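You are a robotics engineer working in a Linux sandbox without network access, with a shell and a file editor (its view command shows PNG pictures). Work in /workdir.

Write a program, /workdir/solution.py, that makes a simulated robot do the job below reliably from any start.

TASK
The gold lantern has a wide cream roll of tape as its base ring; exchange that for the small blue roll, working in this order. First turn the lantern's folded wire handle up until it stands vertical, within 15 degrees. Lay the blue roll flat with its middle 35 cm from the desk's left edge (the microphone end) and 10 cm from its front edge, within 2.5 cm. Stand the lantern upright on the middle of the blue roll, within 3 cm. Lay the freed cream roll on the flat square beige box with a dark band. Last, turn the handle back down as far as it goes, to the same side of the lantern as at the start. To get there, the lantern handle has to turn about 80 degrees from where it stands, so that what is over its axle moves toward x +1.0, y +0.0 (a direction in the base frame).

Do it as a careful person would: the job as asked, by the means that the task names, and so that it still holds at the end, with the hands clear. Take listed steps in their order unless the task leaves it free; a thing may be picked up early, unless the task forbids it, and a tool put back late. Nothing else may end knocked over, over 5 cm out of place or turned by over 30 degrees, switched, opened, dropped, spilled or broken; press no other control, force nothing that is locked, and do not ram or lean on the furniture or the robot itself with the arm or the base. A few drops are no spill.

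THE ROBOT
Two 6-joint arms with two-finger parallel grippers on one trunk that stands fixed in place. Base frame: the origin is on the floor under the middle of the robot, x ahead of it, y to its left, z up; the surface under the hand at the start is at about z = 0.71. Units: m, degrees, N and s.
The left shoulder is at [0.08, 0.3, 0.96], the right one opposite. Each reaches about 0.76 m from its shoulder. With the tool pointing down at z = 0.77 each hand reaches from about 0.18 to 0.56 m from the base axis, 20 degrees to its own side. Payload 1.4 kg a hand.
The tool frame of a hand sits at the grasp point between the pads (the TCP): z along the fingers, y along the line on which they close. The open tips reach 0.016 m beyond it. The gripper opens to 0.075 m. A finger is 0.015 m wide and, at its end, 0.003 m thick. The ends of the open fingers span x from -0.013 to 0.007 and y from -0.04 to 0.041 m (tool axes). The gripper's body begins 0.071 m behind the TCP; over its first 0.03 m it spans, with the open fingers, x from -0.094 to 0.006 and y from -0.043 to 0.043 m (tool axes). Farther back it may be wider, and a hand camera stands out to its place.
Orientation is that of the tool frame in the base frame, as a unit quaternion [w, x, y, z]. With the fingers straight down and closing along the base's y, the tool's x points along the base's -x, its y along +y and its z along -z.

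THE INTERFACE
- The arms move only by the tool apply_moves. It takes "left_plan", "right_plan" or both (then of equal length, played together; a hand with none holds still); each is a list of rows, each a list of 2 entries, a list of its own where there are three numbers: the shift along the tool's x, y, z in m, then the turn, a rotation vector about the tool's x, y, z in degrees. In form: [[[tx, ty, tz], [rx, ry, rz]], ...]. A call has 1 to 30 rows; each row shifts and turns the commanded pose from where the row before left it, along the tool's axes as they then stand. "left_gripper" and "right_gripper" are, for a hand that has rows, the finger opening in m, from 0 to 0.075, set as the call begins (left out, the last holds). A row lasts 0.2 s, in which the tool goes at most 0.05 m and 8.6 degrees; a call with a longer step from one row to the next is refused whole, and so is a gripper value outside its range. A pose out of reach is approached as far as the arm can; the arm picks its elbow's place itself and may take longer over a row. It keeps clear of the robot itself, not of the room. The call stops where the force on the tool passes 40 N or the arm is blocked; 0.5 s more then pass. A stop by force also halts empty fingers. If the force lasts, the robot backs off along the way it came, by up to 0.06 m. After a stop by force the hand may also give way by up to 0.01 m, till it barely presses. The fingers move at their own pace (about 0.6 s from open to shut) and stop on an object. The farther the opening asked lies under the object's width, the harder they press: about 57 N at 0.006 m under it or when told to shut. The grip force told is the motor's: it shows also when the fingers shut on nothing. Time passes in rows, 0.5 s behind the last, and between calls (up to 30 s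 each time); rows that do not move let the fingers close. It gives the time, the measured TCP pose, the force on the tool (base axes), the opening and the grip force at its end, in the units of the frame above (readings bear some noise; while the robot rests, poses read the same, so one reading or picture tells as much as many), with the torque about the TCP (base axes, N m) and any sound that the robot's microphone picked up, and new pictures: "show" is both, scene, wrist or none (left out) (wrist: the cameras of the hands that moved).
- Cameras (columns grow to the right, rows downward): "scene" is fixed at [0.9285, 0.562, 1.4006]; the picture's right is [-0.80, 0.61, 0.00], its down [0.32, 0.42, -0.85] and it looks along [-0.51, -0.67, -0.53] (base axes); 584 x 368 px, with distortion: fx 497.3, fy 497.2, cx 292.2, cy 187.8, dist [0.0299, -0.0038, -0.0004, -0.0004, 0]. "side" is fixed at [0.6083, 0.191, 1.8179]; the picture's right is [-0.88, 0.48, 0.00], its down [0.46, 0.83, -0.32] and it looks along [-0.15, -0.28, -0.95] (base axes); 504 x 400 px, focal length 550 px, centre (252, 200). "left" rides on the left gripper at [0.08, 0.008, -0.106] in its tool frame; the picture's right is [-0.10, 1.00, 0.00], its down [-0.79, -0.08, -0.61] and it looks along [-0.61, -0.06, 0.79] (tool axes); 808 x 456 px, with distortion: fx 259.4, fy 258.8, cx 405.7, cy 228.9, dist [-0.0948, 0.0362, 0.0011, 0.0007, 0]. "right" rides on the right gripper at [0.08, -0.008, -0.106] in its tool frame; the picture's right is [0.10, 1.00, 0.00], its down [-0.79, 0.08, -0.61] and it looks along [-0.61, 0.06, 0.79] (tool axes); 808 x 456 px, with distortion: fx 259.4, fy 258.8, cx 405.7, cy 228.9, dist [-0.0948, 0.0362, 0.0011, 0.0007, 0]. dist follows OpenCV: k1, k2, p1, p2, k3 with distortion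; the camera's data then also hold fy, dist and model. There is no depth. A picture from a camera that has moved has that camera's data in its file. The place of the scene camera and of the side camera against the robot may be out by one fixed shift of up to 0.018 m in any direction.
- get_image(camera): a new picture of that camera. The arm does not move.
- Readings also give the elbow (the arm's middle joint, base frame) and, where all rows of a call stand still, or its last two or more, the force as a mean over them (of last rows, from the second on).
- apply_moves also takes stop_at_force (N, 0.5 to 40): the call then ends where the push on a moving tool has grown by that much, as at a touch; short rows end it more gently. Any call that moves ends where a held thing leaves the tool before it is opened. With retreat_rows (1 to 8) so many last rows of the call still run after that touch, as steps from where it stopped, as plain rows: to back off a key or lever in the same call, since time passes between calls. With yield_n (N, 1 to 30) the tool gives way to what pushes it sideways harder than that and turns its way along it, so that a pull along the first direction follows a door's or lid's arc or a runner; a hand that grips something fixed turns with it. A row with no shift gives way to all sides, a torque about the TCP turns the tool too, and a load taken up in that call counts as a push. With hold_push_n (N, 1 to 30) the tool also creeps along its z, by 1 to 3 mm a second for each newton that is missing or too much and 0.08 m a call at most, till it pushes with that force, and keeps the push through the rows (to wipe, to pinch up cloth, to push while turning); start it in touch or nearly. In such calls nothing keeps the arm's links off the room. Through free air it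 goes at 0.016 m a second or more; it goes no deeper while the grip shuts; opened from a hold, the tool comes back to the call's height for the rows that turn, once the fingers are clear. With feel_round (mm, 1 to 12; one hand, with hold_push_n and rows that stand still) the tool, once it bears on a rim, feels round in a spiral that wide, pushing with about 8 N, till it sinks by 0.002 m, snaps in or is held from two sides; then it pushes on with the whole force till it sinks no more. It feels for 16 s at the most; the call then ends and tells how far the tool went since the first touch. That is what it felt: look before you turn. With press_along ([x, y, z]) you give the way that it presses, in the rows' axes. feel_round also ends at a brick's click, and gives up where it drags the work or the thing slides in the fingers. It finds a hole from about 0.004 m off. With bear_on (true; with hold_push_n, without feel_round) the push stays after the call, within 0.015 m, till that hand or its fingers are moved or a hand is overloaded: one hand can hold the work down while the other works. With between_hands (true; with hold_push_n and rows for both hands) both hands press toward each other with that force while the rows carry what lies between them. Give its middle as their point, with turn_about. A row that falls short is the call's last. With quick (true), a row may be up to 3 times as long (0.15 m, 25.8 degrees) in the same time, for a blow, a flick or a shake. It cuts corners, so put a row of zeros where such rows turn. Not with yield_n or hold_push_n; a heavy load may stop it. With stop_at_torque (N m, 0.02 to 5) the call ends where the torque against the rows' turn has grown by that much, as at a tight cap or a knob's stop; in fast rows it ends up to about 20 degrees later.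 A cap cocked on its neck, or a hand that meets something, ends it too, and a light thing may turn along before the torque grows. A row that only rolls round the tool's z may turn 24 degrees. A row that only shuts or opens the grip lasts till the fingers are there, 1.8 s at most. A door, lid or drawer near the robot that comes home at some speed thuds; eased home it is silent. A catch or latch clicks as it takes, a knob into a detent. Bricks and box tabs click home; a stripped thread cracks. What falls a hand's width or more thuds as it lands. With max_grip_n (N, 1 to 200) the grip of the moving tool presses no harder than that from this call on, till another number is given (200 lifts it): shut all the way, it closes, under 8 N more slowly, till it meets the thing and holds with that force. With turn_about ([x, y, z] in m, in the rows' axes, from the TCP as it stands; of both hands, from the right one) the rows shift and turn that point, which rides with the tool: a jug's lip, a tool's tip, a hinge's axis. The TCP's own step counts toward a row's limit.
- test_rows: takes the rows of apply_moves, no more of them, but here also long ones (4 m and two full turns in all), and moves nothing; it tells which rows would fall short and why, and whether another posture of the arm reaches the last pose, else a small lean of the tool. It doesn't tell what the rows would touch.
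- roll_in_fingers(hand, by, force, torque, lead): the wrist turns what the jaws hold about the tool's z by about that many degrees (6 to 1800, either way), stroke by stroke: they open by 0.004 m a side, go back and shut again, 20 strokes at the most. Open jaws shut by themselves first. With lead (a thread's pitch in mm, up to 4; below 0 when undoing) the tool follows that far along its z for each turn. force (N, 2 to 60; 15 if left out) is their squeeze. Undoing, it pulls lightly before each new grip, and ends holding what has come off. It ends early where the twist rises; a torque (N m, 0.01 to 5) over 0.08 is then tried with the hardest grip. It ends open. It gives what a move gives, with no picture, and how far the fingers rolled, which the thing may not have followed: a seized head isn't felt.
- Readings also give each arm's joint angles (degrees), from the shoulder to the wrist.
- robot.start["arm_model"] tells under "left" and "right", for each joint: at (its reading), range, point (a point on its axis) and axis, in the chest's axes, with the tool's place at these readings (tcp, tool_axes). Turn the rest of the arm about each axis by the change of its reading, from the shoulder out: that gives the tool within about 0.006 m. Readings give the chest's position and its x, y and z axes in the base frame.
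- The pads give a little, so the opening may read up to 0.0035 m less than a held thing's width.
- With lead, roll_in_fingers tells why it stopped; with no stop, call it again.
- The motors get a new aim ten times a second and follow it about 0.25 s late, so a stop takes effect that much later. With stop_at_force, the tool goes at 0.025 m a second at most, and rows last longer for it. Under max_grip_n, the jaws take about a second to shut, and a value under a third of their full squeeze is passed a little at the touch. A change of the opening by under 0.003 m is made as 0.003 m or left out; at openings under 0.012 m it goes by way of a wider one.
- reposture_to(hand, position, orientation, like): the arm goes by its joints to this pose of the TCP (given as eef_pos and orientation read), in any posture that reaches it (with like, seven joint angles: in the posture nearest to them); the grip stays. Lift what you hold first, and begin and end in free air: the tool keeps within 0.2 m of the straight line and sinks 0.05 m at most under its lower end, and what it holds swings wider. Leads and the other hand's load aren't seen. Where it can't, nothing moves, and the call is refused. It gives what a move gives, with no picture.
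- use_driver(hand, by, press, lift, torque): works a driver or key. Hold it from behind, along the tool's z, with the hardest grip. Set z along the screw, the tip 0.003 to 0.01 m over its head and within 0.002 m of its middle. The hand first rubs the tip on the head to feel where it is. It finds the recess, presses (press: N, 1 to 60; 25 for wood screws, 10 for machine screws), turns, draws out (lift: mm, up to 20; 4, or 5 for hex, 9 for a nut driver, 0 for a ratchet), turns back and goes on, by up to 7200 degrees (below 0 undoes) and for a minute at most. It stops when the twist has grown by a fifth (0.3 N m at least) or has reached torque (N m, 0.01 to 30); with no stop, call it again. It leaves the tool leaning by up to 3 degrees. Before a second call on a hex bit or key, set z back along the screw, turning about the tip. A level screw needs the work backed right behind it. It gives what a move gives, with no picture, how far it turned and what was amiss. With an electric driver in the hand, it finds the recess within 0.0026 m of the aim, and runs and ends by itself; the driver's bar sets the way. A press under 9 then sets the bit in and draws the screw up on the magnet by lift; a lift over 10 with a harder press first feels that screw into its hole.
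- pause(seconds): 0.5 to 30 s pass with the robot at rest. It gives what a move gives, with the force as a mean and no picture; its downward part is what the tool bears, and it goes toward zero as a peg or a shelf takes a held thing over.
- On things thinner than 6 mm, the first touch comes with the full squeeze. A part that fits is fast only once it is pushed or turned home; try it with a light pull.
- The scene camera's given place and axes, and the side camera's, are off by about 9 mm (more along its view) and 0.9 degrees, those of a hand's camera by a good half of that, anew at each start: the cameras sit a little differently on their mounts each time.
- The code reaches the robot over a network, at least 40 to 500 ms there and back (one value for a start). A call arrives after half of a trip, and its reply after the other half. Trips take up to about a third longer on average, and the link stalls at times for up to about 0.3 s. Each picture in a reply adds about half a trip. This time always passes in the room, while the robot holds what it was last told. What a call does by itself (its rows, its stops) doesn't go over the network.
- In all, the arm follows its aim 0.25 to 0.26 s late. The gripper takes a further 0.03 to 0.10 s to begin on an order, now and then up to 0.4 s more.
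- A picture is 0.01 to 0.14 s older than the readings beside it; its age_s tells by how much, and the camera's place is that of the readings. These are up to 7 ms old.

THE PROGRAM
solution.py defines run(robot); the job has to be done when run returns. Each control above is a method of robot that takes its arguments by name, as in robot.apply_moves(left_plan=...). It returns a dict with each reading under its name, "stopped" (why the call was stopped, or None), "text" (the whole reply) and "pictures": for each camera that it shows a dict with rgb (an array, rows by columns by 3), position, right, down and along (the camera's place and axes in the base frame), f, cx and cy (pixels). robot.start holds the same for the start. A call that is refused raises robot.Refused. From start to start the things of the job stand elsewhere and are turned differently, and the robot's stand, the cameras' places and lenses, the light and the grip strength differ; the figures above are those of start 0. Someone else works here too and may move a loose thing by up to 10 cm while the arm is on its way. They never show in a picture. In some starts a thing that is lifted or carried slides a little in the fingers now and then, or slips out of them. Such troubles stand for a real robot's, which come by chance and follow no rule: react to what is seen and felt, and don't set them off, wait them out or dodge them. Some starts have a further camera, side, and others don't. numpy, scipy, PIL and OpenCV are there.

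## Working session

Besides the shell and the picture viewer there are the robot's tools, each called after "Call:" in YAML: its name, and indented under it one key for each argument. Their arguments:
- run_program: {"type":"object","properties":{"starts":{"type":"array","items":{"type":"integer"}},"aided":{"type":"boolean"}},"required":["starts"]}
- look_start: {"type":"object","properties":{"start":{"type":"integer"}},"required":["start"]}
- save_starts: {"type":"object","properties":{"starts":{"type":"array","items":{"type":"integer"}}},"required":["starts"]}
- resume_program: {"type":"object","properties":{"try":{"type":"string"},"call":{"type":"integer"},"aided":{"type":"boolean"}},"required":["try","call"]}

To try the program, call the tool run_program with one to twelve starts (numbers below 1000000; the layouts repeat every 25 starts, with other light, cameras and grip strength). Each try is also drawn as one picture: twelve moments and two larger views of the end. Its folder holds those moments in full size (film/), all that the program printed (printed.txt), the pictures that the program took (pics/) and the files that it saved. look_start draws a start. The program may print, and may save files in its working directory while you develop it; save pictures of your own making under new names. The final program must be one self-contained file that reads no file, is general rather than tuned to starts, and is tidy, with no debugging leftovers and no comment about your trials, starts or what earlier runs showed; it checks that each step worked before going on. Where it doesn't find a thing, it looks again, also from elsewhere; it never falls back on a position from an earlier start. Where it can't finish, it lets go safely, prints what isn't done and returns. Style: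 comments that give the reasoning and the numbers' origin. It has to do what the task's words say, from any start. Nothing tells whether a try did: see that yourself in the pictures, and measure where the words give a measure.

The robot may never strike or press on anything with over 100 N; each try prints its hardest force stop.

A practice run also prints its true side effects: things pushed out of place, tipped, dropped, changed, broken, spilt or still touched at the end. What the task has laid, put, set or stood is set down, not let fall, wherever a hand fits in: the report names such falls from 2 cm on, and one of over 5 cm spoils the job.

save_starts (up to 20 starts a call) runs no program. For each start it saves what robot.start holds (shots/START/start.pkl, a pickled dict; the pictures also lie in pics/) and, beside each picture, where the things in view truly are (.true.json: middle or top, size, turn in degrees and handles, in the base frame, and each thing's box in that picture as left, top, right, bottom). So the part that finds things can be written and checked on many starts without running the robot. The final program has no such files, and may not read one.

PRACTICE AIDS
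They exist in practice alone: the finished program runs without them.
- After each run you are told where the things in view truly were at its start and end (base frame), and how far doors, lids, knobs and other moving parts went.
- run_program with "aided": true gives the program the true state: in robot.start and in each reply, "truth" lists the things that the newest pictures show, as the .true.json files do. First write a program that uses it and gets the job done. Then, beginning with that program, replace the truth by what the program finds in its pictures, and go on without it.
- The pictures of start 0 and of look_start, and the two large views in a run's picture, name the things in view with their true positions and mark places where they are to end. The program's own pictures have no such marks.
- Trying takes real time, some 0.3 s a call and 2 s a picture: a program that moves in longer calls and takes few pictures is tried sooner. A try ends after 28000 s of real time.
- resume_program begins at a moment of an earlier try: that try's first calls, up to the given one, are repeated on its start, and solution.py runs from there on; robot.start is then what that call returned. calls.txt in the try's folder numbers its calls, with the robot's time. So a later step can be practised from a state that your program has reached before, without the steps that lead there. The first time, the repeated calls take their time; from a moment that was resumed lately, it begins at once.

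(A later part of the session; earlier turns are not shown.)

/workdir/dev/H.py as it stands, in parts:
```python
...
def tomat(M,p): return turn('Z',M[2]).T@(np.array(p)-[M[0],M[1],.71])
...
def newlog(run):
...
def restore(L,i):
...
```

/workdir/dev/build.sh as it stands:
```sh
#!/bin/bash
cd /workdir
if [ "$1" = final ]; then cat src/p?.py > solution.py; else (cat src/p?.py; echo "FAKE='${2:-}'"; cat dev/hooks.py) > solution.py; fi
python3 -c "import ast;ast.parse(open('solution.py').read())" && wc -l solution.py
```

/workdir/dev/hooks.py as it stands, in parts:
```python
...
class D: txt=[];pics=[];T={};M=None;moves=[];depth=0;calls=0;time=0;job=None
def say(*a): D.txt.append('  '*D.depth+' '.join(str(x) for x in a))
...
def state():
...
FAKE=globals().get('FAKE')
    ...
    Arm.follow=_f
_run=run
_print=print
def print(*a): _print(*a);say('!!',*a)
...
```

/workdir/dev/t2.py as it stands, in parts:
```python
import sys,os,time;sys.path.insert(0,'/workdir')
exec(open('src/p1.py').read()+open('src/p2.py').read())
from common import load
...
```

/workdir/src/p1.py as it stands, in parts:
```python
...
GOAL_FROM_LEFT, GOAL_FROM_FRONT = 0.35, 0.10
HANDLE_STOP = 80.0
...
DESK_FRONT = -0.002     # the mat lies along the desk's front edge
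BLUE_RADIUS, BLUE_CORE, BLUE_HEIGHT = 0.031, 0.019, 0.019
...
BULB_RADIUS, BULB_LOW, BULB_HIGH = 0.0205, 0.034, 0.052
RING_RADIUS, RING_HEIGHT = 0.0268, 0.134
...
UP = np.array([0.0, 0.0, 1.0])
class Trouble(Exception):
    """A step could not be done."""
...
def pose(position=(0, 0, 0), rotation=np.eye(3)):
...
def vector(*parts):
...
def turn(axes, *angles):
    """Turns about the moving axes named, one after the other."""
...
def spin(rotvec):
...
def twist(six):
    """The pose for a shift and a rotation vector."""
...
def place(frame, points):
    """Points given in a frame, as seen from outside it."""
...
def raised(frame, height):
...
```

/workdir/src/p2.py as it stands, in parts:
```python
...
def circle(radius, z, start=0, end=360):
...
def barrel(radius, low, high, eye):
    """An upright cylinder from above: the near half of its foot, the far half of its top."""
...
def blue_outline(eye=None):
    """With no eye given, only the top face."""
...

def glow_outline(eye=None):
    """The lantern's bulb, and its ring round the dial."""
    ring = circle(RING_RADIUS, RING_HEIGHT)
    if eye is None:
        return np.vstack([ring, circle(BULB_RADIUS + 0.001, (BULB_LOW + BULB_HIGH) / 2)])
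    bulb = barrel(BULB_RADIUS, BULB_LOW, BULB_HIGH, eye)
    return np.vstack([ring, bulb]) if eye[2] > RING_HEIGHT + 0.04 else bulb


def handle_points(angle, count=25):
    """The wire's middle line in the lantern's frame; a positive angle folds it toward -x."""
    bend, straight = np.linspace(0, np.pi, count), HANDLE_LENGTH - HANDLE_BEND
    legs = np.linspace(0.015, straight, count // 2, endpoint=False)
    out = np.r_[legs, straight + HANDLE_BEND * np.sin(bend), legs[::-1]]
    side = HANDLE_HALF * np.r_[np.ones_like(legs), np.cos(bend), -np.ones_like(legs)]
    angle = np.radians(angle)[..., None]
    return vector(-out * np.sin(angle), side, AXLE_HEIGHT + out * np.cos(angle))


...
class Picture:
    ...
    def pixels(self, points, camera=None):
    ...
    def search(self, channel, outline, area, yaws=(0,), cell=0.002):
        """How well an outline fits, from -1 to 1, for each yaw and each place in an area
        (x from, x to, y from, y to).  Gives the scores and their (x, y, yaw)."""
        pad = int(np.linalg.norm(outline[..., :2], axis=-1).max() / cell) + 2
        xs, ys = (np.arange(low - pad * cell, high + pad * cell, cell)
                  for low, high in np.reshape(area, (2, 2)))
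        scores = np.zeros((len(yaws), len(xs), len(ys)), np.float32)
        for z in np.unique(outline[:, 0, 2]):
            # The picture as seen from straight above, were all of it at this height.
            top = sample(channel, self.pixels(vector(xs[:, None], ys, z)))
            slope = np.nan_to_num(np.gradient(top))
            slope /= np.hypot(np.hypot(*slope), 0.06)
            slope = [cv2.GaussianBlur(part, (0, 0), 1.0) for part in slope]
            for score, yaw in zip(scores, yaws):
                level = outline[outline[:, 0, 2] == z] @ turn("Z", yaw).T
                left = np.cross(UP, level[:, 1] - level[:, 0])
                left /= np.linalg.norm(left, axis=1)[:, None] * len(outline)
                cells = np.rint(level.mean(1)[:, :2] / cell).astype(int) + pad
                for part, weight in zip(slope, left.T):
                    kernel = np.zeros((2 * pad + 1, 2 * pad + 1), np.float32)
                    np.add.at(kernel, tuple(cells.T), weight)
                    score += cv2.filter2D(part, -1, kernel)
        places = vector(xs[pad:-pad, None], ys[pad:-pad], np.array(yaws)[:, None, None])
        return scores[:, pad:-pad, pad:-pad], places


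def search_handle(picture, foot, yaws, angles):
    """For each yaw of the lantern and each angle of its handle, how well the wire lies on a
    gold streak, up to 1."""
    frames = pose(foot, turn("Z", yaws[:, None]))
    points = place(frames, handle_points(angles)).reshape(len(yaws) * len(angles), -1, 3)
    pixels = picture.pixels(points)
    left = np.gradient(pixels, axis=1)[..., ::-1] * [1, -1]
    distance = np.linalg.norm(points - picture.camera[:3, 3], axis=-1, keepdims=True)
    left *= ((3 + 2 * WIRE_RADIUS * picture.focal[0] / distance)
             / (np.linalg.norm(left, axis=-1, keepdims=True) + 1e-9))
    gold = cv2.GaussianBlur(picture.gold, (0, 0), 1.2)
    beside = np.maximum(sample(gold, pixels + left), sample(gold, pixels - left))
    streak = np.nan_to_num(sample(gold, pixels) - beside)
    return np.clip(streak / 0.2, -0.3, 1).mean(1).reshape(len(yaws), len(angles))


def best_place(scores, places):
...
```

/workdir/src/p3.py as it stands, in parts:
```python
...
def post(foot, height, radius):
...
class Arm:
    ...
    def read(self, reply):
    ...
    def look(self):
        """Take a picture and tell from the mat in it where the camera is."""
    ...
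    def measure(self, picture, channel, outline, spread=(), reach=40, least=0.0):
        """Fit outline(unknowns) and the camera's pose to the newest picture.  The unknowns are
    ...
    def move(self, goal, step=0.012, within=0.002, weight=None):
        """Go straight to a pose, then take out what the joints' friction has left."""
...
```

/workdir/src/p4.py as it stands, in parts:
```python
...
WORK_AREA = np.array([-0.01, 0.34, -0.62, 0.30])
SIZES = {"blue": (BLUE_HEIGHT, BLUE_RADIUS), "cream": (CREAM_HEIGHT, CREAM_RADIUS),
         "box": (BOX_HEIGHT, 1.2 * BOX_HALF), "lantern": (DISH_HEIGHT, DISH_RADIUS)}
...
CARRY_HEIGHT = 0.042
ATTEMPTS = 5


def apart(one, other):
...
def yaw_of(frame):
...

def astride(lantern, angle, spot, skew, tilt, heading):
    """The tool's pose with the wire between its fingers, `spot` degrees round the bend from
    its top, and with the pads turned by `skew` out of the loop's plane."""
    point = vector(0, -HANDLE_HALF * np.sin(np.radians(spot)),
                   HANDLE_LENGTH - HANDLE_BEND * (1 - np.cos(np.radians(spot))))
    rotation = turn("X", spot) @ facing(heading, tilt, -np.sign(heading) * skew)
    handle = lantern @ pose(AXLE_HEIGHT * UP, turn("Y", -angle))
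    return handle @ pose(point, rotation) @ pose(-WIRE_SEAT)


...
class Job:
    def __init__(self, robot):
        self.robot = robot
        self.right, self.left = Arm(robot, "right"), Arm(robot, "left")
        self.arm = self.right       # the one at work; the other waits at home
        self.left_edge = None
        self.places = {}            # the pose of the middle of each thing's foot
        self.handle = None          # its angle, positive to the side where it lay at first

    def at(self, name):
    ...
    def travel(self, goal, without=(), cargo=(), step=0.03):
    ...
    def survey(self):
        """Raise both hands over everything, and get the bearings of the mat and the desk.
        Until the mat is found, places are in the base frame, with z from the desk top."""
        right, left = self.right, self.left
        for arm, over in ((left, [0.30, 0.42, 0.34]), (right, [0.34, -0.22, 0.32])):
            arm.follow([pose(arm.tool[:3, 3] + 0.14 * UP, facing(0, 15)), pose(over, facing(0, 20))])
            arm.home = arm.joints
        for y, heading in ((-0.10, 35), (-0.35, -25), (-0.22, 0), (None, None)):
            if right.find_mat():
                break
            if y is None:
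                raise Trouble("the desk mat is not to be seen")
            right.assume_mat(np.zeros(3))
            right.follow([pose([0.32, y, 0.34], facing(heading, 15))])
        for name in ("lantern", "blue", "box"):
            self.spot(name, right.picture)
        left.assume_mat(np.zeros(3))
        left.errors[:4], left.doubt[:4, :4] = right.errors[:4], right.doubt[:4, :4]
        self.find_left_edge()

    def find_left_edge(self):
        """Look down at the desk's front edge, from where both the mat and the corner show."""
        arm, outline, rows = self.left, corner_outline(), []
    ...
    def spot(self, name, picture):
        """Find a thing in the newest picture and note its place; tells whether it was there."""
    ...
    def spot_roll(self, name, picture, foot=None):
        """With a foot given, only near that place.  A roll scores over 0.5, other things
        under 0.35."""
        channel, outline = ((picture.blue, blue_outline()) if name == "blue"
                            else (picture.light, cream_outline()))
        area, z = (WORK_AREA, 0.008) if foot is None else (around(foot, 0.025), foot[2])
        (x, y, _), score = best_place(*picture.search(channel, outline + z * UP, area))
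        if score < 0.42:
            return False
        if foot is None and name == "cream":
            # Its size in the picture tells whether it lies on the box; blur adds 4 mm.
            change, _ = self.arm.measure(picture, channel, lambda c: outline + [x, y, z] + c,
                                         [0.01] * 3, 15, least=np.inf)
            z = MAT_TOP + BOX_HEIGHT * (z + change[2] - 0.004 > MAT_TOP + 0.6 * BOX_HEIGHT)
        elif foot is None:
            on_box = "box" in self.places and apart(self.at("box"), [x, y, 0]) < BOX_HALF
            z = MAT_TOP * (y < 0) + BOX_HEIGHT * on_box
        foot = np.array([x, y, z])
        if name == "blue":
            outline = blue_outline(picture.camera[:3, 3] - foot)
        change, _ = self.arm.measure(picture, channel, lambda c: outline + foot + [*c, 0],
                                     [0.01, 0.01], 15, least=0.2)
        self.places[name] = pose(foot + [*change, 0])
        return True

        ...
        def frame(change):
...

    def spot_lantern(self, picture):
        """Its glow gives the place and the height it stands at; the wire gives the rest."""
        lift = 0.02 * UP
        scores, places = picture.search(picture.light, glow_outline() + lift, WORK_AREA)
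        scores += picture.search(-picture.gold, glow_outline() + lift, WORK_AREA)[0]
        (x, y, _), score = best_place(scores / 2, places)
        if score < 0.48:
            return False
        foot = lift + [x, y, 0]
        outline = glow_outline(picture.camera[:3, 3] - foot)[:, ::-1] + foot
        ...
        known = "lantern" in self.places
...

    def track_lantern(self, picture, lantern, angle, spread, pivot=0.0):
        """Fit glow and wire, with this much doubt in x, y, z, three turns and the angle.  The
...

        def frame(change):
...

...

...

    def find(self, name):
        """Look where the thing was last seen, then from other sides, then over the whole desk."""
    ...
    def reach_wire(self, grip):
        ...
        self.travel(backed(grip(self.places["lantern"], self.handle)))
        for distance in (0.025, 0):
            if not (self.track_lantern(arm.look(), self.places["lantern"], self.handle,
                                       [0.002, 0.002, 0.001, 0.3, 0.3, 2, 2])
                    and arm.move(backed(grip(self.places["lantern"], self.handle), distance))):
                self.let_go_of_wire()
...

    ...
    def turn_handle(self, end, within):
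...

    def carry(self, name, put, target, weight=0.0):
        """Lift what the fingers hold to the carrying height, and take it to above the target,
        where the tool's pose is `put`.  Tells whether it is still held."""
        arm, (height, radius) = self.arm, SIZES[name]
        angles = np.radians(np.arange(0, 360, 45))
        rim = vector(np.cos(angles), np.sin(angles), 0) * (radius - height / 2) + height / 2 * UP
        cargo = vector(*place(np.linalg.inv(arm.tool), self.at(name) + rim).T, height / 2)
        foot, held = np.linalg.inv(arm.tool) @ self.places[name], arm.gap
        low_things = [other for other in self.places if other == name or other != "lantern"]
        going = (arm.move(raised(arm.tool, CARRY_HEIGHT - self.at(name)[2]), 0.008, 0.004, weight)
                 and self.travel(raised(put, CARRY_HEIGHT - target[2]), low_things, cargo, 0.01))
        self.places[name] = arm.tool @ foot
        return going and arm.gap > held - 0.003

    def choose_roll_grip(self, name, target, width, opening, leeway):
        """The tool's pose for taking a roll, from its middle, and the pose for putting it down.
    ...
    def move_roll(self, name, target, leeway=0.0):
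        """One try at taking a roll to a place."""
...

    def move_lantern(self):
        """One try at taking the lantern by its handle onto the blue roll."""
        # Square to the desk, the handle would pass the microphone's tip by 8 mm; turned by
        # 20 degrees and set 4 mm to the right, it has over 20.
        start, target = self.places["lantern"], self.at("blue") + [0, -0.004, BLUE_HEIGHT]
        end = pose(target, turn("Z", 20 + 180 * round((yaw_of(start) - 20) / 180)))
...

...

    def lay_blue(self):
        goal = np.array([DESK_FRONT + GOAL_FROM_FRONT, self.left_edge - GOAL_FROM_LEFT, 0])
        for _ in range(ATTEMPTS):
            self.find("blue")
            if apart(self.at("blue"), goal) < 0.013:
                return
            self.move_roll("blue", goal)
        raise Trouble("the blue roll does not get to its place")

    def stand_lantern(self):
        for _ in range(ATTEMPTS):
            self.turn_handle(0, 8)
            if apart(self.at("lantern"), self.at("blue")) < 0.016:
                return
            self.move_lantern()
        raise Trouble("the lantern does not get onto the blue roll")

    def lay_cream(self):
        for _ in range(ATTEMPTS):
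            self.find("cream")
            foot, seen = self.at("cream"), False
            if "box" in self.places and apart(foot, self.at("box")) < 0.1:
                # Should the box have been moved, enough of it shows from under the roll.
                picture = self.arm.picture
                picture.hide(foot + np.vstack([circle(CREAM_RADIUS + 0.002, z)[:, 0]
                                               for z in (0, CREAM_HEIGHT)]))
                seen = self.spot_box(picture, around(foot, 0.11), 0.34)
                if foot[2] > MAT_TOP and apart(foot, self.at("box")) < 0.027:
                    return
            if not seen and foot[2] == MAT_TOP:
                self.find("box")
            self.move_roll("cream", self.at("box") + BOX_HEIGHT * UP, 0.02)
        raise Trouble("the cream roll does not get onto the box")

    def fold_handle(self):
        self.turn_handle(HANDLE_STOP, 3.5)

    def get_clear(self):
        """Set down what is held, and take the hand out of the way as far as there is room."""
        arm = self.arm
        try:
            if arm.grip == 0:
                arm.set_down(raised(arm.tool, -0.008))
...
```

```bash
cd /workdir; cp -r src /tmp/src_bak1; python3 - <<'E'
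s=open('src/p2.py').read()
old=s[s.index("def glow_outline"):s.index("def handle_points")]
new='''def glow_outline(eye):
    """The lantern's bulb, and its ring round the dial."""
    ring, bulb = circle(RING_RADIUS, RING_HEIGHT), barrel(BULB_RADIUS, BULB_LOW, BULB_HIGH, eye)
    return np.vstack([ring, bulb]) if eye[2] > RING_HEIGHT + 0.04 else bulb


'''
s=s.replace(old,new)
s=s.replace('''def search_handle(picture, foot, yaws, angles):''','''def search_handle(picture, stance, yaws, angles):''')
s=s.replace('''    frames = pose(foot, turn("Z", yaws[:, None]))
''','''    frames = stance @ pose(rotation=turn("Z", yaws[:, None]))
''')
s=s.replace('''        xs, ys = (np.arange(low - pad * cell, high + pad * cell, cell)
                  for low, high in np.reshape(area, (2, 2)))
''','''        xs, ys = (low + cell * np.arange(-pad, round((high - low) / cell) + pad)
                  for low, high in np.reshape(area, (2, 2)))
''')
open('src/p2.py','w').write(s)

s=open('src/p4.py').read()
old=s[s.index("    def spot_lantern"):s.index("    def track_lantern")]
new='''    def spot_glow(self, picture):
        """The lantern's place, the height it stands at and its lean, or None.  Its ring and its
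        bulb together score over 0.5, other things up to 0.42."""
        lift, bulb_height, maps = 0.02 * UP, (BULB_LOW + BULB_HIGH) / 2, []
        for outline in (circle(RING_RADIUS, RING_HEIGHT), circle(BULB_RADIUS + 0.001, bulb_height)):
            scores, places = picture.search(picture.light, outline + lift, WORK_AREA)
            maps.append((scores + picture.search(-picture.gold, outline + lift, WORK_AREA)[0]) / 4)
        ring, bulb = maps
        # After a slip it may lean on a roll, by up to 20 degrees: the ring is then 33 mm aside.
        (middle, score), axis = best_place(ring + bulb, places), UP
        askew, askew_score = best_place(maximum_filter(ring, 33) + bulb, places)
        leans = askew_score > score + 0.08
        if leans:
            top, _ = best_place(ring - (abs(places - askew).max(-1) > 0.033), places)
            middle, score, axis = askew, askew_score, UP + (top - askew) / (RING_HEIGHT - bulb_height)
        if score < 0.48:
            return None
        stance = pose(middle + lift + bulb_height * (UP - axis), spin(np.degrees(np.cross(UP, axis))))
        glow = glow_outline((np.linalg.inv(stance) @ picture.camera)[:3, 3])[:, ::-1]
        spread = [0.01, 0.01, 0.004, 4, 4, 0] if leans else [0.01, 0.01, 0.012, 0, 0, 0]
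        change, _ = self.arm.measure(picture, picture.gold,
                                     lambda c: place(stance @ twist(c), glow), spread, 15)
        return stance @ twist(change)

    def spot_lantern(self, picture):
        """Find the glow, and then the yaw and the handle's angle that put the wire on gold."""
        stance, known = self.spot_glow(picture), "lantern" in self.places
        if stance is None:
            return False
        yaws, angles = np.arange(-90, 90, 3.0), np.arange(-86, 87, 2.0)
        # Seen edge on, the loop fits nearly as well turned; favour the yaw that it had.
        bias = 0.002 * abs(yaws[:, None]) * known
        if known:
            yaws += yaw_of(self.places["lantern"])
        scores = search_handle(picture, stance, yaws, angles) - bias
        if scores.max() < 0.27:
            return False
        yaw, angle = yaws[scores.argmax() // len(angles)], angles[scores.argmax() % len(angles)]
        if not known and angle < 0:
            yaw, angle = yaw + 180, -angle
        sway = 1 + lean_of(stance) / 8
        return self.track_lantern(picture, stance @ pose(rotation=turn("Z", yaw)), angle,
                                  [0.004, 0.004, 0.003, sway, sway, 3, 4])

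'''
s=s.replace(old,new)
s=s.replace('''def astride(''','''def lean_of(frame):
    return np.degrees(np.arccos(min(frame[2, 2], 1)))


def astride(''')
open('src/p4.py','w').write(s)
E
cat > /tmp/a.py <<'E'
exec(open('/workdir/dev/H.py').read())
_sh=search_handle
def search_handle(*a):
    global hs
    r=_sh(*a);hs=r.max();return r
for run in sys.argv[1:]:
    L=newlog(run);out=[];n=0
    for i,p in enumerate(L['pics']):
        if 'find' not in p['stack']: continue
        j,a,p=restore(L,i)
        pic=a.look();T=p['T'];t=T['table lantern']
        c=tomat(L['M'],t['centre']);u=pic.pixels(c[None])[0]
        if not(100<u[0]<700 and 30<u[1]<300): continue
        if t['tilt']>5:
            n+=1
            if n>5: continue
        hs=0;t0=time.time();r=j.spot_lantern(pic)
        if not r: out.append(f"{i}: t{t['tilt']} none {hs:.2f}");continue
        ax=(tomat(L['M'],T['lantern dial']['centre'])-c)/.071;F=j.places['lantern']
        out.append(f"{i}: t{t['tilt']} lean {lean_of(F):.1f} foot err {((F[:3,3]-(c-ax*.067))*1e3).round()} top err {((F[:3,3]+F[:3,2]*.193-(c+ax*.126))*1e3).round()} yaw {yaw_of(F):.0f}/{t['yaw']+90-L['M'][2]:.0f} h {j.handle:.1f}/{T['lantern handle']['now']} {hs:.2f} {time.time()-t0:.1f}s")
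    print(run,*out,sep='\n  ')
E
python3 /tmp/a.py 017_start26 017_start58 017_start27 2>&1 | head -70
```

```text
017_start26
  3: t0 lean 0.3 foot err [-1.  4. -1.] top err [-1.  3. -1.] yaw -2/0 h 83.0/80.0 0.57 0.3s
  6: t0 lean 0.4 foot err [ 0.  4. -2.] top err [ 1.  5. -2.] yaw -3/0 h -0.1/-0.6 0.65 0.3s
  7: t0 lean 0.5 foot err [ 3.  9. -4.] top err [ 2. 10. -4.] yaw -0/0 h -0.4/-0.6 0.61 0.2s
  11: t0 none 0.00
  15: t0 none 0.00
  16: t0 lean 0.5 foot err [ 1.  1. -1.] top err [ 2.  2. -1.] yaw -2/0 h -0.9/-0.6 0.60 0.4s
  19: t18 lean 16.9 foot err [ 4.  0. -0.] top err [ 4. -1. -0.] yaw 17/16 h 2.1/3.1 0.66 0.3s
  20: t18 lean 17.2 foot err [ 3.  0. -1.] top err [ 4. -0. -2.] yaw 10/16 h 3.8/3.1 0.76 0.3s
  21: t18 lean 16.5 foot err [ 5.  3. -3.] top err [ 2. -0. -3.] yaw 16/16 h 2.2/3.1 0.69 0.4s
  22: t18 lean 17.4 foot err [ 3.  1. -1.] top err [-1.  1. -2.] yaw 15/16 h 1.6/3.1 0.48 0.3s
  23: t18 lean 15.3 foot err [-0.  1.  1.] top err [-8. -7.  3.] yaw 19/16 h 2.6/3.1 0.62 0.3s
017_start58
  4: t0 lean 1.0 foot err [ 1.  5. -4.] top err [ 0.  2. -4.] yaw 0/0 h 80.3/80.0 0.54 0.2s
  7: t0 lean 0.2 foot err [ 8.  4. -9.] top err [ 8.  4. -9.] yaw 4/0 h -3.7/-2.0 0.49 0.2s
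  8: t0 none 0.00
  11: t0 none 0.00
  12: t0 lean 0.7 foot err [ 4.  2. -3.] top err [ 7.  3. -3.] yaw 2/0 h -4.2/-2.0 0.57 0.2s
  15: t12 lean 12.7 foot err [-0. -2.  4.] top err [-7. -2.  2.] yaw -2/5 h 0.7/-3.0 0.55 0.2s
  16: t12 lean 12.6 foot err [-1.  1.  6.] top err [-14.   2.   4.] yaw 10/5 h 1.4/-3.0 0.78 0.2s
  17: t12 lean 13.3 foot err [ 1. -1.  2.] top err [-6. -4. -0.] yaw 4/5 h -3.8/-3.0 0.64 0.2s
  18: t12 none 0.00
  19: t12 none 0.00
017_start27
  3: t0 lean 0.3 foot err [ 0.  7. -5.] top err [-1.  7. -5.] yaw 0/0 h 79.4/80.0 0.64 0.2s
  6: t0 lean 0.4 foot err [ 1.  4. -4.] top err [ 1.  5. -4.] yaw -2/0 h -1.0/-0.5 0.64 0.3s
  7: t0 lean 0.6 foot err [ 2.  5. -2.] top err [-0.  5. -2.] yaw -4/0 h 1.3/-0.5 0.46 0.4s
  11: t0 lean 0.3 foot err [ 2. -2. -0.] top err [ 2. -2. -0.] yaw 2/0 h -0.1/-0.5 0.83 0.3s
  12: t0 lean 0.5 foot err [ 3.  0. -3.] top err [ 3.  2. -3.] yaw 1/0 h -2.8/-0.5 0.59 0.3s
  15: t0 lean 0.6 foot err [3. 2. 0.] top err [5. 2. 0.] yaw 53/55 h -1.7/-0.2 0.85 0.3s
  20: t0 lean 0.5 foot err [3. 1. 2.] top err [ 4. -0.  2.] yaw 21/20 h -3.3/-1.4 0.63 0.3s
  21: t0 lean 0.3 foot err [2. 2. 0.] top err [2. 3. 0.] yaw 17/20 h -1.7/-1.4 0.75 0.3s
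  27: t0 lean 0.4 foot err [ 3.  2. -0.] top err [ 4.  0. -0.] yaw 17/20 h -1.1/-1.4 0.64 0.3s
  30: t0 lean 0.4 foot err [ 2.  1. -0.] top err [ 2. -0. -0.] yaw 19/20 h 82.7/80.0 0.59 0.3s
```

```bash
cd /workdir; python3 - <<'E'
s=open('src/p4.py').read()
def rep(a,b):
    global s
    assert s.count(a)==1,(s.count(a),a)
    s=s.replace(a,b)
rep('''        for distance in (0.025, 0):
            if not (self.track_lantern(arm.look(), self.places["lantern"], self.handle,
                                       [0.002, 0.002, 0.001, 0.3, 0.3, 2, 2])
                    and arm.move(''','''        spread = np.array([0.002, 0.002, 0.001, 0.3, 0.3, 2, 2]) * doubt_of(self.places["lantern"])
        for distance in (0.025, 0):
            if not (self.track_lantern(arm.look(), self.places["lantern"], self.handle, spread)
                    and arm.move(''')
rep('''        sway = 1 + lean_of(stance) / 8
''','''        sway = doubt_of(stance)
''')
rep('''def astride(''','''def doubt_of(lantern):
    """One view places a leaning lantern about three times worse than an upright one."""
    return 3 if lean_of(lantern) > UPRIGHT else 1


def astride(''')
rep('''ATTEMPTS = 5
''','''UPRIGHT = 5.0               # an upright lantern measures under 2 degrees, one on an edge over 10
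ATTEMPTS = 5
''')
old=s[s.index("    def carry(self"):s.index("    def choose_roll_grip")]
rep(old,'''    def carry(self, name, put, target, weight=0.0):
        """Lift what the fingers hold to the carrying height, level, and take it to above the
        target, where the tool's pose is `put`.  Tells whether it is still held."""
        arm, (height, radius), start = self.arm, SIZES[name], self.places[name]
        hold, held = np.linalg.inv(start) @ arm.tool, arm.gap
        rim = circle(radius - height / 2, height / 2)[::4, 0]
        cargo = vector(*place(np.linalg.inv(hold), rim).T, height / 2)
        lifted = pose([*start[:2, 3], CARRY_HEIGHT], turn("Z", yaw_of(start))) @ hold
        low_things = [other for other in self.places if other == name or other != "lantern"]
        going = (arm.move(lifted, 0.008, 0.004, weight)
                 and self.travel(raised(put, CARRY_HEIGHT - target[2]), low_things, cargo, 0.01))
        self.places[name] = arm.tool @ np.linalg.inv(hold)
        return going and arm.gap > held - 0.003

''')
rep('''    def move_lantern(self):
        """One try at taking the lantern by its handle onto the blue roll."""''','''    def move_lantern(self, roll):
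        """One try at taking the lantern by its handle onto a roll."""''')
rep('''self.at("blue") + [0, -0.004, BLUE_HEIGHT]''','''self.at(roll) + [0, -0.004, SIZES[roll][0]]''')
old=s[s.index("    def lay_blue"):s.index("    def lay_cream")]
rep(old,'''    def lay_blue(self):
        for _ in range(ATTEMPTS):
            self.find("blue")
            if apart(self.at("blue"), self.goal) < 0.013:
                return
            self.move_roll("blue", self.goal)
        raise Trouble("the blue roll does not get to its place")

    def stands_on(self, roll, within):
        return (apart(self.at("lantern"), self.at(roll)) < within
                and lean_of(self.places["lantern"]) < UPRIGHT)

    def blue_has_moved(self):
        """Whether the newest picture shows it away from where it was laid."""
        laid = self.places["blue"]
        if self.spot("blue", self.arm.picture) and apart(self.at("blue"), self.goal) > 0.025:
            return True
        self.places["blue"] = laid      # that was measured from nearer
        return False

    def stand_lantern(self):
        for _ in range(ATTEMPTS):
            self.turn_handle(0, 8)
            # The dish hides the roll, so it is the lantern's height that shows it to be there.
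            there = self.stands_on("blue", 0.016)
            if there and self.at("lantern")[2] > 0.6 * BLUE_HEIGHT:
                return
            if self.blue_has_moved():
                if not self.stands_on("cream", 0.03):
                    self.move_lantern("cream")      # out of the roll's way
                self.lay_blue()
            elif there:
                return
            else:
                self.move_lantern("blue")
        raise Trouble("the lantern does not get onto the blue roll")

''')
rep('''    def fold_handle(self):
        self.turn_handle(HANDLE_STOP, 3.5)
''','''    def fold_handle(self):
        for _ in range(ATTEMPTS):
            self.turn_handle(HANDLE_STOP, 3.5)
            if self.stands_on("blue", 0.025):
                return
            self.stand_lantern()
        raise Trouble("the lantern does not stay on the blue roll")
''')
rep('''        self.left_edge = None
''','''        self.left_edge = None       # the desk's
        self.goal = None            # the blue roll's
''')
rep('''        self.find_left_edge()

''','''        self.find_left_edge()
        self.goal = np.array([DESK_FRONT + GOAL_FROM_FRONT, self.left_edge - GOAL_FROM_LEFT, 0])

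''')
open('src/p4.py','w').write(s)
h=open('dev/hooks.py').read()
h=h.replace("_run=run\n",'''if FAKE.startswith('blue'):
    _lb=Job.lay_blue;_bm=Job.blue_has_moved
    def _l(s):
        _lb(s)
        if not getattr(D,'faked',0):
            D.faked=1;k=s.places['blue'];s.move_roll('blue',s.goal+[-.035,.085,0] if FAKE=='blue2' else s.goal+[-.03,-.04,0]);s.places['blue']=k;say('!! faked',state());D.skip=FAKE=='blue2'
    def _b(s):
        if D.skip: D.skip=0;return False
        return _bm(s)
    Job.lay_blue=_l;Job.blue_has_moved=_b
_run=run
''')
open('dev/hooks.py','w').write(h)
E
dev/build.sh 0 lantern
cat > /tmp/a.py <<'E'
exec(open('/workdir/dev/H.py').read())
import re
pre=[];post=[]
for run in sorted(os.listdir('runs')):
    if run[:3] not in('014','015','016'): continue
    L=newlog(run)
    for i,p in enumerate(L['pics']):
        if 'find' not in p['stack'] or 'turn_handle' not in p['stack']: continue
        T=p['T'];b=tomat(L['M'],T['insulating tape']['centre']);c=tomat(L['M'],T['table lantern']['centre'])
        if b[1]<0: continue
        j,a,p=restore(L,i);pic=a.look()
        q,sc=best_place(*pic.search(pic.blue,blue_outline()+.008*UP,WORK_AREA))
        if c[1]>0: post.append(round(float(sc),2))
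        else:
            r=j.spot('blue',pic);pre.append(f"{sc:.2f}{((j.at('blue')-b)[:2]*1e3).round().astype(int) if r else ''}")
print('pre',*pre);print('post',sorted(post)[::-1][:15],len(post))
E
python3 /tmp/a.py
```

```text
1444 solution.py
pre 0.80[0 1] 0.79[-4  2] 0.68[6 3] 0.82[ 4 -1] 0.87[-1  2] 0.74[-2  2] 0.86[-1  0] 0.88[-1  1] 0.84[-3  2] 0.64[ 0 -1] 0.83[3 2] 0.79[-2  3] 0.85[0 3] 0.81[5 1] 0.87[-4  2] 0.64[-5  0] 0.85[-1  0] 0.80[-2  3] 0.89[-4  2] 0.62[7 3] 0.83[ 3 -1]
post [0.4, 0.39, 0.38, 0.38, 0.38, 0.36, 0.36, 0.36, 0.36, 0.36, 0.36, 0.36, 0.35, 0.35, 0.35] 63
```

```bash
cd /workdir; python3 - <<'E'
import glob,re
for name in('blue','cream','box'):
  w=[];n=[];f=[]
  for fn in sorted(glob.glob('runs/01[3-7]_*/log.txt')):
    ctx=''
    for l in open(fn):
        if l.startswith('>'): ctx=l.split()[0]
        m=re.search(f'spot {name} (True|False) (\\S+)',l)
        if m:
            (f if m[1]=='False' else n if ctx=='>move_roll' else w).append((float(m[2]),fn[5:16]))
  print(name,'whole',sorted(w)[:6],len(w),'\n near',sorted(n)[:5],len(n),'\n false',sorted(f)[::-1][:5])
E
```

```text
blue whole [(0.52, '016_start30'), (0.55, '013_start8/'), (0.57, '013_start7/'), (0.57, '016_start33'), (0.57, '017_start58'), (0.59, '016_start32')] 112 
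 near [(0.5, '014_start19'), (0.52, '014_start16'), (0.53, '014_start19'), (0.53, '015_start14'), (0.54, '014_start14')] 86 
 false [(0.87, '014_start11'), (0.83, '014_start11'), (0.69, '014_start12'), (0.35, '016_start33'), (0.31, '016_start33')]
cream whole [(0.54, '015_start23'), (0.56, '015_start0/'), (0.57, '015_start24'), (0.57, '016_start40'), (0.58, '016_start38'), (0.58, '016_start42')] 55 
 near [(0.74, '015_start10'), (0.75, '014_start14'), (0.75, '014_start18'), (0.75, '014_start19'), (0.75, '015_start14')] 56 
 false []
box whole [(0.56, '017_start25'), (0.57, '015_start0/'), (0.58, '016_start40'), (0.6, '014_start9/'), (0.63, '017_start26'), (0.64, '014_start19')] 54 
 near [] 0 
 false [(0.47, '013_start8/'), (0.45, '017_start58'), (0.42, '016_start33'), (0.33, '017_start25'), (0.31, '015_start0/')]
```

```bash
cd /workdir; python3 - <<'E'
s=open('src/p4.py').read()
def rep(a,b):
    global s
    assert s.count(a)==1,(s.count(a),a)
    s=s.replace(a,b)
rep(s[s.index("    def blue_has_moved"):s.index("    def stand_lantern")],'''    def blue_has_moved(self):
        return self.spot("blue", self.arm.picture) and apart(self.at("blue"), self.goal) > 0.02

''')
rep('''        """With a foot given, only near that place.  A roll scores over 0.5, other things
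        under 0.35."""''','''        """With a foot given, only near that place.  A roll scores over 0.5, other things on
        the desk up to 0.4."""''')
rep("if score < 0.42:","if score < (0.46 if foot is None else 0.4):")
open('src/p4.py','w').write(s)
E
dev/build.sh 0 lantern
```

```text
1439 solution.py
```

Call:
run_program:
  starts: [26,58,29,31]
  aided: true

```text
start 26: the program ran to its end; ended at 296 s after 155 calls; force stops 0; side effects: none; picture: runs/018_start26/film.png
truly, at the start (base frame, m): lantern handle middle [0.408, -0.12, 0.787], turned to 80.0 degrees (shut -80.0, open 80.0); insulating tape middle [0.44, -0.368, 0.722], turned -141.0 degrees; desk left side top [0.52, 0.12, 0.71], turned -90.0 degrees; table lantern middle [0.5, -0.12, 0.805], turned -90.0 degrees; masking tape middle [0.5, -0.12, 0.725], turned -90.0 degrees; sealed box of bass strings middle [0.623, -0.358, 0.72], turned -128.0 degrees; microphone mute button middle [0.521, 0.241, 0.893], slid to -0.0 (shut 0.0, open 0.002); microphone middle [0.514, 0.224, 0.86], turned to -0.0 degrees (shut -10.0, open 45.0); microphone arm middle [0.535, 0.346, 0.813], turned to 0.0 degrees (shut -50.0, open 15.0); lantern dial middle [0.5, -0.12, 0.876], turned to 120.0 degrees (shut 0.0, open 180.0); microphone forearm middle [0.606, 0.34, 0.884], turned to -0.0 degrees (shut -40.0, open 60.0); felt desk mat middle [0.563, -0.342, 0.711], turned -90.0 degrees; headset middle [0.6, 0.485, 0.801], turned -90.0 degrees; palm pad middle [0.479, -0.59, 0.72]; thumb ball middle [0.597, -0.569, 0.74], turned to -0.0 degrees (shut 0.0, open 360.0); steel tumbler middle [0.711, 0.106, 0.796], turned -90.0 degrees
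truly, at the end (base frame, m): lantern handle middle [0.407, 0.057, 0.778], turned to 80.0 degrees (shut -80.0, open 80.0); insulating tape middle [0.491, 0.085, 0.719], turned -91.0 degrees; desk left side top [0.52, 0.12, 0.71], turned -90.0 degrees; table lantern middle [0.494, 0.088, 0.796], turned -71.0 degrees; masking tape middle [0.627, -0.356, 0.739], turned -88.0 degrees; sealed box of bass strings middle [0.623, -0.358, 0.72], turned -128.0 degrees; microphone mute button middle [0.521, 0.241, 0.893], slid to -0.0 (shut 0.0, open 0.002); microphone arm middle [0.535, 0.346, 0.813], turned to 0.0 degrees (shut -50.0, open 15.0); microphone middle [0.514, 0.224, 0.86], turned to -0.0 degrees (shut -10.0, open 45.0); microphone forearm middle [0.606, 0.34, 0.884], turned to -0.0 degrees (shut -40.0, open 60.0); lantern dial middle [0.494, 0.088, 0.867], turned to 120.0 degrees (shut 0.0, open 180.0); felt desk mat middle [0.563, -0.342, 0.711], turned -90.0 degrees; headset middle [0.6, 0.485, 0.801], turned -90.0 degrees
truly, parts that move: lantern handle turns from -80 (shut) to 80 (open) degrees: 80 at the start, -0.7 to 80 on the way, 80 at the end; microphone mute button slides from 0 (shut) to 2 (open) mm: -0 at the start, -0 to -0 on the way, -0 at the end; microphone turns from -10 (shut) to 45 (open) degrees: -0 at the start, -0 to -0 on the way, -0 at the end; microphone arm turns from -50 (shut) to 15 (open) degrees: 0 at the start, 0 to 0 on the way, 0 at the end; lantern dial turns from 0 (shut) to 180 (open) degrees: 120 at the start, 120 to 120 on the way, 120 at the end; microphone forearm turns from -40 (shut) to 60 (open) degrees: -0 at the start, -0 to -0 on the way, -0 at the end; thumb ball turns from 0 (shut) to 360 (open) degrees: -0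 at the start, -0 to -0 on the way, -0 at the end; small monitor turns from 0 (shut) to 20 (open) degrees: -0 at the start, -0 to -0 on the way, -0 at the end

start 58: the program ran to its end; ended at 288 s after 166 calls; force stops 0; side effects: none; picture: runs/018_start58/film.png
truly, at the start (base frame, m): lantern handle middle [0.55, 0.027, 0.787], turned to 80.0 degrees (shut -80.0, open 80.0); insulating tape middle [0.728, -0.105, 0.722], turned 6.0 degrees; desk left side top [0.46, 0.276, 0.71], turned -45.0 degrees; table lantern middle [0.615, 0.092, 0.805], turned -45.0 degrees; masking tape middle [0.615, 0.092, 0.725], turned -45.0 degrees; sealed box of bass strings middle [0.761, 0.148, 0.72], turned -126.0 degrees; microphone middle [0.382, 0.345, 0.86], turned to -0.0 degrees (shut -10.0, open 45.0); microphone arm middle [0.311, 0.446, 0.813], turned to 0.0 degrees (shut -50.0, open 15.0); microphone forearm middle [0.365, 0.492, 0.884], turned to -0.0 degrees (shut -40.0, open 60.0); headset middle [0.258, 0.59, 0.801], turned -45.0 degrees; steel tumbler middle [0.605, 0.401, 0.796], turned -45.0 degrees; lantern dial middle [0.615, 0.092, 0.876], turned to 120.0 degrees (shut 0.0, open 180.0); desk drawer middle [0.539, 0.285, 0.588], slid to 0.0 (shut 0.0, open 0.21)
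truly, at the end (base frame, m): lantern handle middle [0.424, 0.145, 0.778], turned to 80.0 degrees (shut -80.0, open 80.0); insulating tape middle [0.459, 0.228, 0.719], turned 20.0 degrees; desk left side top [0.46, 0.276, 0.71], turned -45.0 degrees; table lantern middle [0.455, 0.231, 0.796], turned -19.0 degrees; masking tape middle [0.745, 0.151, 0.739], turned -74.0 degrees; sealed box of bass strings middle [0.761, 0.149, 0.72], turned -126.0 degrees; microphone mute button middle [0.375, 0.362, 0.893], slid to -0.0 (shut 0.0, open 0.002); microphone forearm middle [0.365, 0.492, 0.884], turned to -0.0 degrees (shut -40.0, open 60.0); microphone middle [0.382, 0.345, 0.86], turned to -0.0 degrees (shut -10.0, open 45.0); microphone arm middle [0.311, 0.446, 0.813], turned to 0.0 degrees (shut -50.0, open 15.0); lantern dial middle [0.455, 0.231, 0.867], turned to 120.0 degrees (shut 0.0, open 180.0); headset middle [0.258, 0.59, 0.801], turned -45.0 degrees; steel tumbler middle [0.605, 0.401, 0.796], turned -45.0 degrees
truly, parts that move: lantern handle turns from -80 (shut) to 80 (open) degrees: 80 at the start, -1.5 to 80 on the way, 80 at the end; microphone turns from -10 (shut) to 45 (open) degrees: -0 at the start, -0 to -0 on the way, -0 at the end; microphone arm turns from -50 (shut) to 15 (open) degrees: 0 at the start, 0 to 0 on the way, 0 at the end; microphone forearm turns from -40 (shut) to 60 (open) degrees: -0 at the start, -0 to -0 on the way, -0 at the end; lantern dial turns from 0 (shut) to 180 (open) degrees: 120 at the start, 120 to 120 on the way, 120 at the end; desk drawer slides from 0 (shut) to 210 (open) mm: 0 at the start, 0 to 0 on the way, 0 at the end; microphone mute button slides from 0 (shut) to 2 (open) mm: -0 at the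 start, -0 to -0 on the way, -0 at the end; small monitor turns from 0 (shut) to 20 (open) degrees: -0 at the start, -0 to -0 on the way, -0 at the end

start 29: the program ran to its end; ended at 287 s after 159 calls; force stops 0; side effects: none; picture: runs/018_start29/film.png
truly, at the start (base frame, m): lantern handle middle [0.408, -0.12, 0.787], turned to 80.0 degrees (shut -80.0, open 80.0); insulating tape middle [0.47, -0.245, 0.722], turned 176.0 degrees; desk left side top [0.52, 0.12, 0.71], turned -90.0 degrees; table lantern middle [0.5, -0.12, 0.805], turned -90.0 degrees; masking tape middle [0.5, -0.12, 0.725], turned -90.0 degrees; sealed box of bass strings middle [0.634, -0.384, 0.72], turned 129.0 degrees; microphone mute button middle [0.521, 0.241, 0.893], slid to -0.0 (shut 0.0, open 0.002); microphone middle [0.514, 0.224, 0.86], turned to -0.0 degrees (shut -10.0, open 45.0); microphone arm middle [0.535, 0.346, 0.813], turned to 0.0 degrees (shut -50.0, open 15.0); lantern dial middle [0.5, -0.12, 0.876], turned to 120.0 degrees (shut 0.0, open 180.0); microphone forearm middle [0.606, 0.34, 0.884], turned to -0.0 degrees (shut -40.0, open 60.0); felt desk mat middle [0.563, -0.342, 0.711], turned -90.0 degrees; headset middle [0.6, 0.485, 0.801], turned -90.0 degrees; palm pad middle [0.479, -0.59, 0.72]; thumb ball middle [0.597, -0.569, 0.74], turned to -0.0 degrees (shut 0.0, open 360.0); steel tumbler middle [0.711, 0.106, 0.796], turned -90.0 degrees
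truly, at the end (base frame, m): lantern handle middle [0.397, 0.044, 0.778], turned to 80.0 degrees (shut -80.0, open 80.0); insulating tape middle [0.493, 0.082, 0.719], turned -175.0 degrees; desk left side top [0.52, 0.12, 0.71], turned -90.0 degrees; table lantern middle [0.485, 0.071, 0.796], turned -73.0 degrees; masking tape middle [0.636, -0.383, 0.739], turned -92.0 degrees; sealed box of bass strings middle [0.634, -0.384, 0.72], turned 129.0 degrees; microphone mute button middle [0.521, 0.241, 0.893], slid to -0.0 (shut 0.0, open 0.002); microphone arm middle [0.535, 0.346, 0.813], turned to 0.0 degrees (shut -50.0, open 15.0); microphone middle [0.514, 0.224, 0.86], turned to -0.0 degrees (shut -10.0, open 45.0); microphone forearm middle [0.606, 0.34, 0.884], turned to -0.0 degrees (shut -40.0, open 60.0); lantern dial middle [0.485, 0.071, 0.867], turned to 120.0 degrees (shut 0.0, open 180.0); felt desk mat middle [0.563, -0.342, 0.711], turned -90.0 degrees; headset middle [0.6, 0.485, 0.801], turned -90.0 degrees
truly, parts that move: lantern handle turns from -80 (shut) to 80 (open) degrees: 80 at the start, -1.3 to 80 on the way, 80 at the end; microphone mute button slides from 0 (shut) to 2 (open) mm: -0 at the start, -0 to -0 on the way, -0 at the end; microphone turns from -10 (shut) to 45 (open) degrees: -0 at the start, -0 to -0 on the way, -0 at the end; microphone arm turns from -50 (shut) to 15 (open) degrees: 0 at the start, 0 to 0 on the way, 0 at the end; lantern dial turns from 0 (shut) to 180 (open) degrees: 120 at the start, 120 to 120 on the way, 120 at the end; microphone forearm turns from -40 (shut) to 60 (open) degrees: -0 at the start, -0 to -0 on the way, -0 at the end; thumb ball turns from 0 (shut) to 360 (open) degrees: -0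 at the start, -0 to -0 on the way, -0 at the end; small monitor turns from 0 (shut) to 20 (open) degrees: -0 at the start, -0 to -0 on the way, -0 at the end

start 31: the program ran to its end; ended at 292 s after 157 calls; force stops 0; side effects: none; picture: runs/018_start31/film.png
truly, at the start (base frame, m): lantern handle middle [0.408, -0.17, 0.787], turned to 80.0 degrees (shut -80.0, open 80.0); insulating tape middle [0.458, -0.423, 0.722], turned -179.0 degrees; desk left side top [0.52, 0.07, 0.71], turned -90.0 degrees; table lantern middle [0.5, -0.17, 0.805], turned -90.0 degrees; masking tape middle [0.5, -0.17, 0.725], turned -90.0 degrees; sealed box of bass strings middle [0.622, -0.405, 0.72], turned 38.0 degrees; microphone arm middle [0.535, 0.296, 0.813], turned to 0.0 degrees (shut -50.0, open 15.0); microphone mute button middle [0.521, 0.191, 0.893], slid to -0.0 (shut 0.0, open 0.002); lantern dial middle [0.5, -0.17, 0.876], turned to 120.0 degrees (shut 0.0, open 180.0); microphone middle [0.514, 0.174, 0.86], turned to -0.0 degrees (shut -10.0, open 45.0); microphone forearm middle [0.606, 0.29, 0.884], turned to -0.0 degrees (shut -40.0, open 60.0); felt desk mat middle [0.563, -0.392, 0.711], turned -90.0 degrees; headset middle [0.6, 0.435, 0.801], turned -90.0 degrees; palm pad middle [0.479, -0.64, 0.72]; small monitor middle [0.778, -0.368, 0.846], turned to -0.0 degrees (shut 0.0, open 20.0); thumb ball middle [0.597, -0.619, 0.74], turned to -0.0 degrees (shut 0.0, open 360.0)
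truly, at the end (base frame, m): lantern handle middle [0.402, 0.001, 0.778], turned to 80.0 degrees (shut -80.0, open 80.0); insulating tape middle [0.496, 0.039, 0.719], turned -131.0 degrees; desk left side top [0.52, 0.07, 0.71], turned -90.0 degrees; table lantern middle [0.489, 0.031, 0.796], turned -71.0 degrees; masking tape middle [0.623, -0.404, 0.739], turned -92.0 degrees; sealed box of bass strings middle [0.622, -0.405, 0.72], turned 38.0 degrees; lantern dial middle [0.489, 0.031, 0.867], turned to 120.0 degrees (shut 0.0, open 180.0); microphone mute button middle [0.521, 0.191, 0.893], slid to -0.0 (shut 0.0, open 0.002); microphone arm middle [0.535, 0.296, 0.813], turned to 0.0 degrees (shut -50.0, open 15.0); microphone forearm middle [0.606, 0.29, 0.884], turned to -0.0 degrees (shut -40.0, open 60.0); microphone middle [0.514, 0.174, 0.86], turned to -0.0 degrees (shut -10.0, open 45.0); headset middle [0.6, 0.435, 0.801], turned -90.0 degrees; felt desk mat middle [0.563, -0.392, 0.711], turned -90.0 degrees
truly, parts that move: lantern handle turns from -80 (shut) to 80 (open) degrees: 80 at the start, -3.4 to 80 on the way, 80 at the end; microphone arm turns from -50 (shut) to 15 (open) degrees: 0 at the start, 0 to 0 on the way, 0 at the end; microphone mute button slides from 0 (shut) to 2 (open) mm: -0 at the start, -0 to -0 on the way, -0 at the end; lantern dial turns from 0 (shut) to 180 (open) degrees: 120 at the start, 120 to 120 on the way, 120 at the end; microphone turns from -10 (shut) to 45 (open) degrees: -0 at the start, -0 to -0 on the way, -0 at the end; microphone forearm turns from -40 (shut) to 60 (open) degrees: -0 at the start, -0 to -0 on the way, -0 at the end; small monitor turns from 0 (shut) to 20 (open) degrees: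 -0 at the start, -0 to -0 on the way, -0 at the end; thumb ball turns from 0 (shut) to 360 (open) degrees: -0 at the start, -0 to -0 on the way, -0 at the end
```

```bash
cd /workdir; for s in 26 58 29 31; do echo == $s; grep -E '!!|END|FAIL|^>' runs/018_start$s/log.txt | cut -c1-130 | awk '/faked/{f=1} f' | tr '\n' ';' | sed 's/  */ /g; s/ t[0-9.]*;/;/g'; echo; done; awk '/faked/{f=1} f' runs/018_start29/log.txt | grep -vE "^\s*(route|pic)" | head -24 | cut -c1-170; dev/build.sh 0 blue2
```

```text
== 26
 !! faked 0.47 bl[99 77 0] cr[108 -128 3] bo[231 -366 3] la[99 -13 12]t18 yaw25 h4.0;>find lantern #78;>move_lantern blue #80;>find lantern #102;>find cream #104;>find box #106;>move_roll cream 0.02 #108;>find cream #132;>find lantern #134;>swing_handle 80.0 #136; !! moved table lantern [4 3 -2] call 149;>find lantern #152;>get_clear #154;END bl[99 77 0] cr[235 -364 17] bo[231 -366 3] la[102 80 19] yaw19 h80.0 left_edge [0.427 0.866 2. ] calls 155 pics 31 cpu 24;
== 58
 !! faked 0.71 bl[95 79 0] cr[108 -128 3] bo[252 -191 3] la[95 -4 23]t3 yaw17 h0.8; !! moved table lantern [-10 -1 -19] call 76;>find lantern #78;>move_lantern blue #80;>find lantern #103;>find cream #105;>find box #107;>move_roll cream 0.02 #109; !! moved masking tape [0 0 -4] call 141;>find cream #143;>find lantern #145;>swing_handle 80.0 #147;>find lantern #163;>get_clear #165;END bl[94 78 0] cr[242 -178 17] bo[252 -191 3] la[93 83 19] yaw26 h80.0 left_edge [0.421 0.865 3. ] calls 166 pics 34 cpu 24;
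== 29
 !! faked 0.62 bl[101 74 0] cr[108 -128 3] bo[242 -392 3] la[86 -20 3] yaw15 h-1.3;>find lantern #76;>move_lantern blue #78;>find lantern #102;>find cream #104;>find box #106;>move_roll cream 0.02 #108;>find cream #134;>find lantern #136;>swing_handle 80.0 #138; !! moved table lantern [-3 -3 1] call 151; !! moved table lantern [4 3 -1] call 153;>find lantern #156;>get_clear #158;END bl[101 74 0] cr[244 -391 17] bo[242 -392 3] la[93 63 19] yaw17 h80.0 left_edge [0.423 0.838 2. ] calls 159 pics 31 cpu 25;
== 31
 !! faked 0.69 bl[105 80 0] cr[108 -128 3] bo[230 -363 3] la[99 11 26]t6 yaw1 h-1.8; !! moved table lantern [2 -6 -15] call 76;>find lantern #78;>move_lantern blue #80;>find lantern #101;>find cream #103;>find box #105;>move_roll cream 0.02 #107;>find cream #130;>find lantern #132;>swing_handle 80.0 #134;>find lantern #154;>get_clear #156;END bl[104 81 0] cr[231 -362 17] bo[230 -363 3] la[97 73 19] yaw19 h80.0 left_edge [0.421 0.832 2. ] calls 157 pics 31 cpu 26;
  !! faked 0.62 bl[101 74 0] cr[108 -128 3] bo[242 -392 3] la[86 -20 3] yaw15 h-1.3
  grip 0.045 gap 0.0451 bl[101 74 0] cr[108 -128 3] bo[242 -392 3] la[86 -20 3] yaw15 h-1.3
= [  0.015   0.    -35.     72.      0.    -90.   ] bl[101 74 0] cr[108 -128 3] bo[242 -392 3] la[86 -20 3] yaw15 h-1.3
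>find lantern #76 t143.8
  lantern [89 -17 4] err[3 3 1] tilt 0.4 yaw 11.6 h 0.0 sup [0.69 0.59 0.22] 0.71/0.81 true t0 y15 h-1.3
spot blue True 0.80 sup 0.35 [101 75 0] err[0 1 0]
>move_lantern blue #78 t148.9
  fingers 9 0.6 [2 -6 3] [ 0.3 -0.1  0.1]
  lantern [88 -16 4] err[2 3 1] tilt 0.4 yaw 10.4 h 0.5 sup [0.65 0.29 0.27] 0.80/0.81 true t0 y15 h-1.3
  move [69 -25 203] miss [2 2 5 2 2] 
  lantern [89 -16 4] err[3 3 1] tilt 0.5 yaw 11.2 h 0.3 sup [0.55 0.19 0.3 ] 0.80/0.81 true t0 y15 h-1.3
  move [94 -21 195] miss [2] 
  grip 0 gap 0.0065 bl[101 74 0] cr[108 -128 3] bo[242 -392 3] la[92 -19 4]t1 yaw8 h0.7
  move [94 -21 234] miss [5 2] 
  lantern [110 83 45] err[4 3 1] tilt 2.0 yaw 17.8 h -1.3 sup [0.44 0.45 0.21] 0.80/0.81 true t2 y17 h0.6
  move [100 63 229] miss [7 8 3 2] 
  lantern [100 73 36] err[4 3 0] tilt 0.3 yaw 22.1 h -1.6 sup [0.39 0.56 0.25] 0.80/0.81 true t0 y19 h0.7
  move [98 60 228] miss [3 6 4] 
  down [239 222 233 232 230 222 224 228 226 223] goal [216] bl[101 74 0] cr[108 -128 3] bo[242 -392 3] la[98 66 26]t1 yaw17 h0.7
  grip 0.045 gap 0.0445 bl[101 74 0] cr[108 -128 3] bo[242 -392 3] la[93 63 19] yaw17 h-0.6
= [  0.014   0.    -35.     72.      0.     90.   ] bl[101 74 0] cr[108 -128 3] bo[242 -392 3] la[93 63 19] yaw17 h-0.6
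>find lantern #102 t187.5
  lantern [95 63 21] err[1 -1 2] tilt 0.7 yaw 14.5 h -2.8 sup [0.53 0.59 0.22] 0.60/0.64 true t0 y17 h-0.6
>find cream #104 t191.7
1439 solution.py
```

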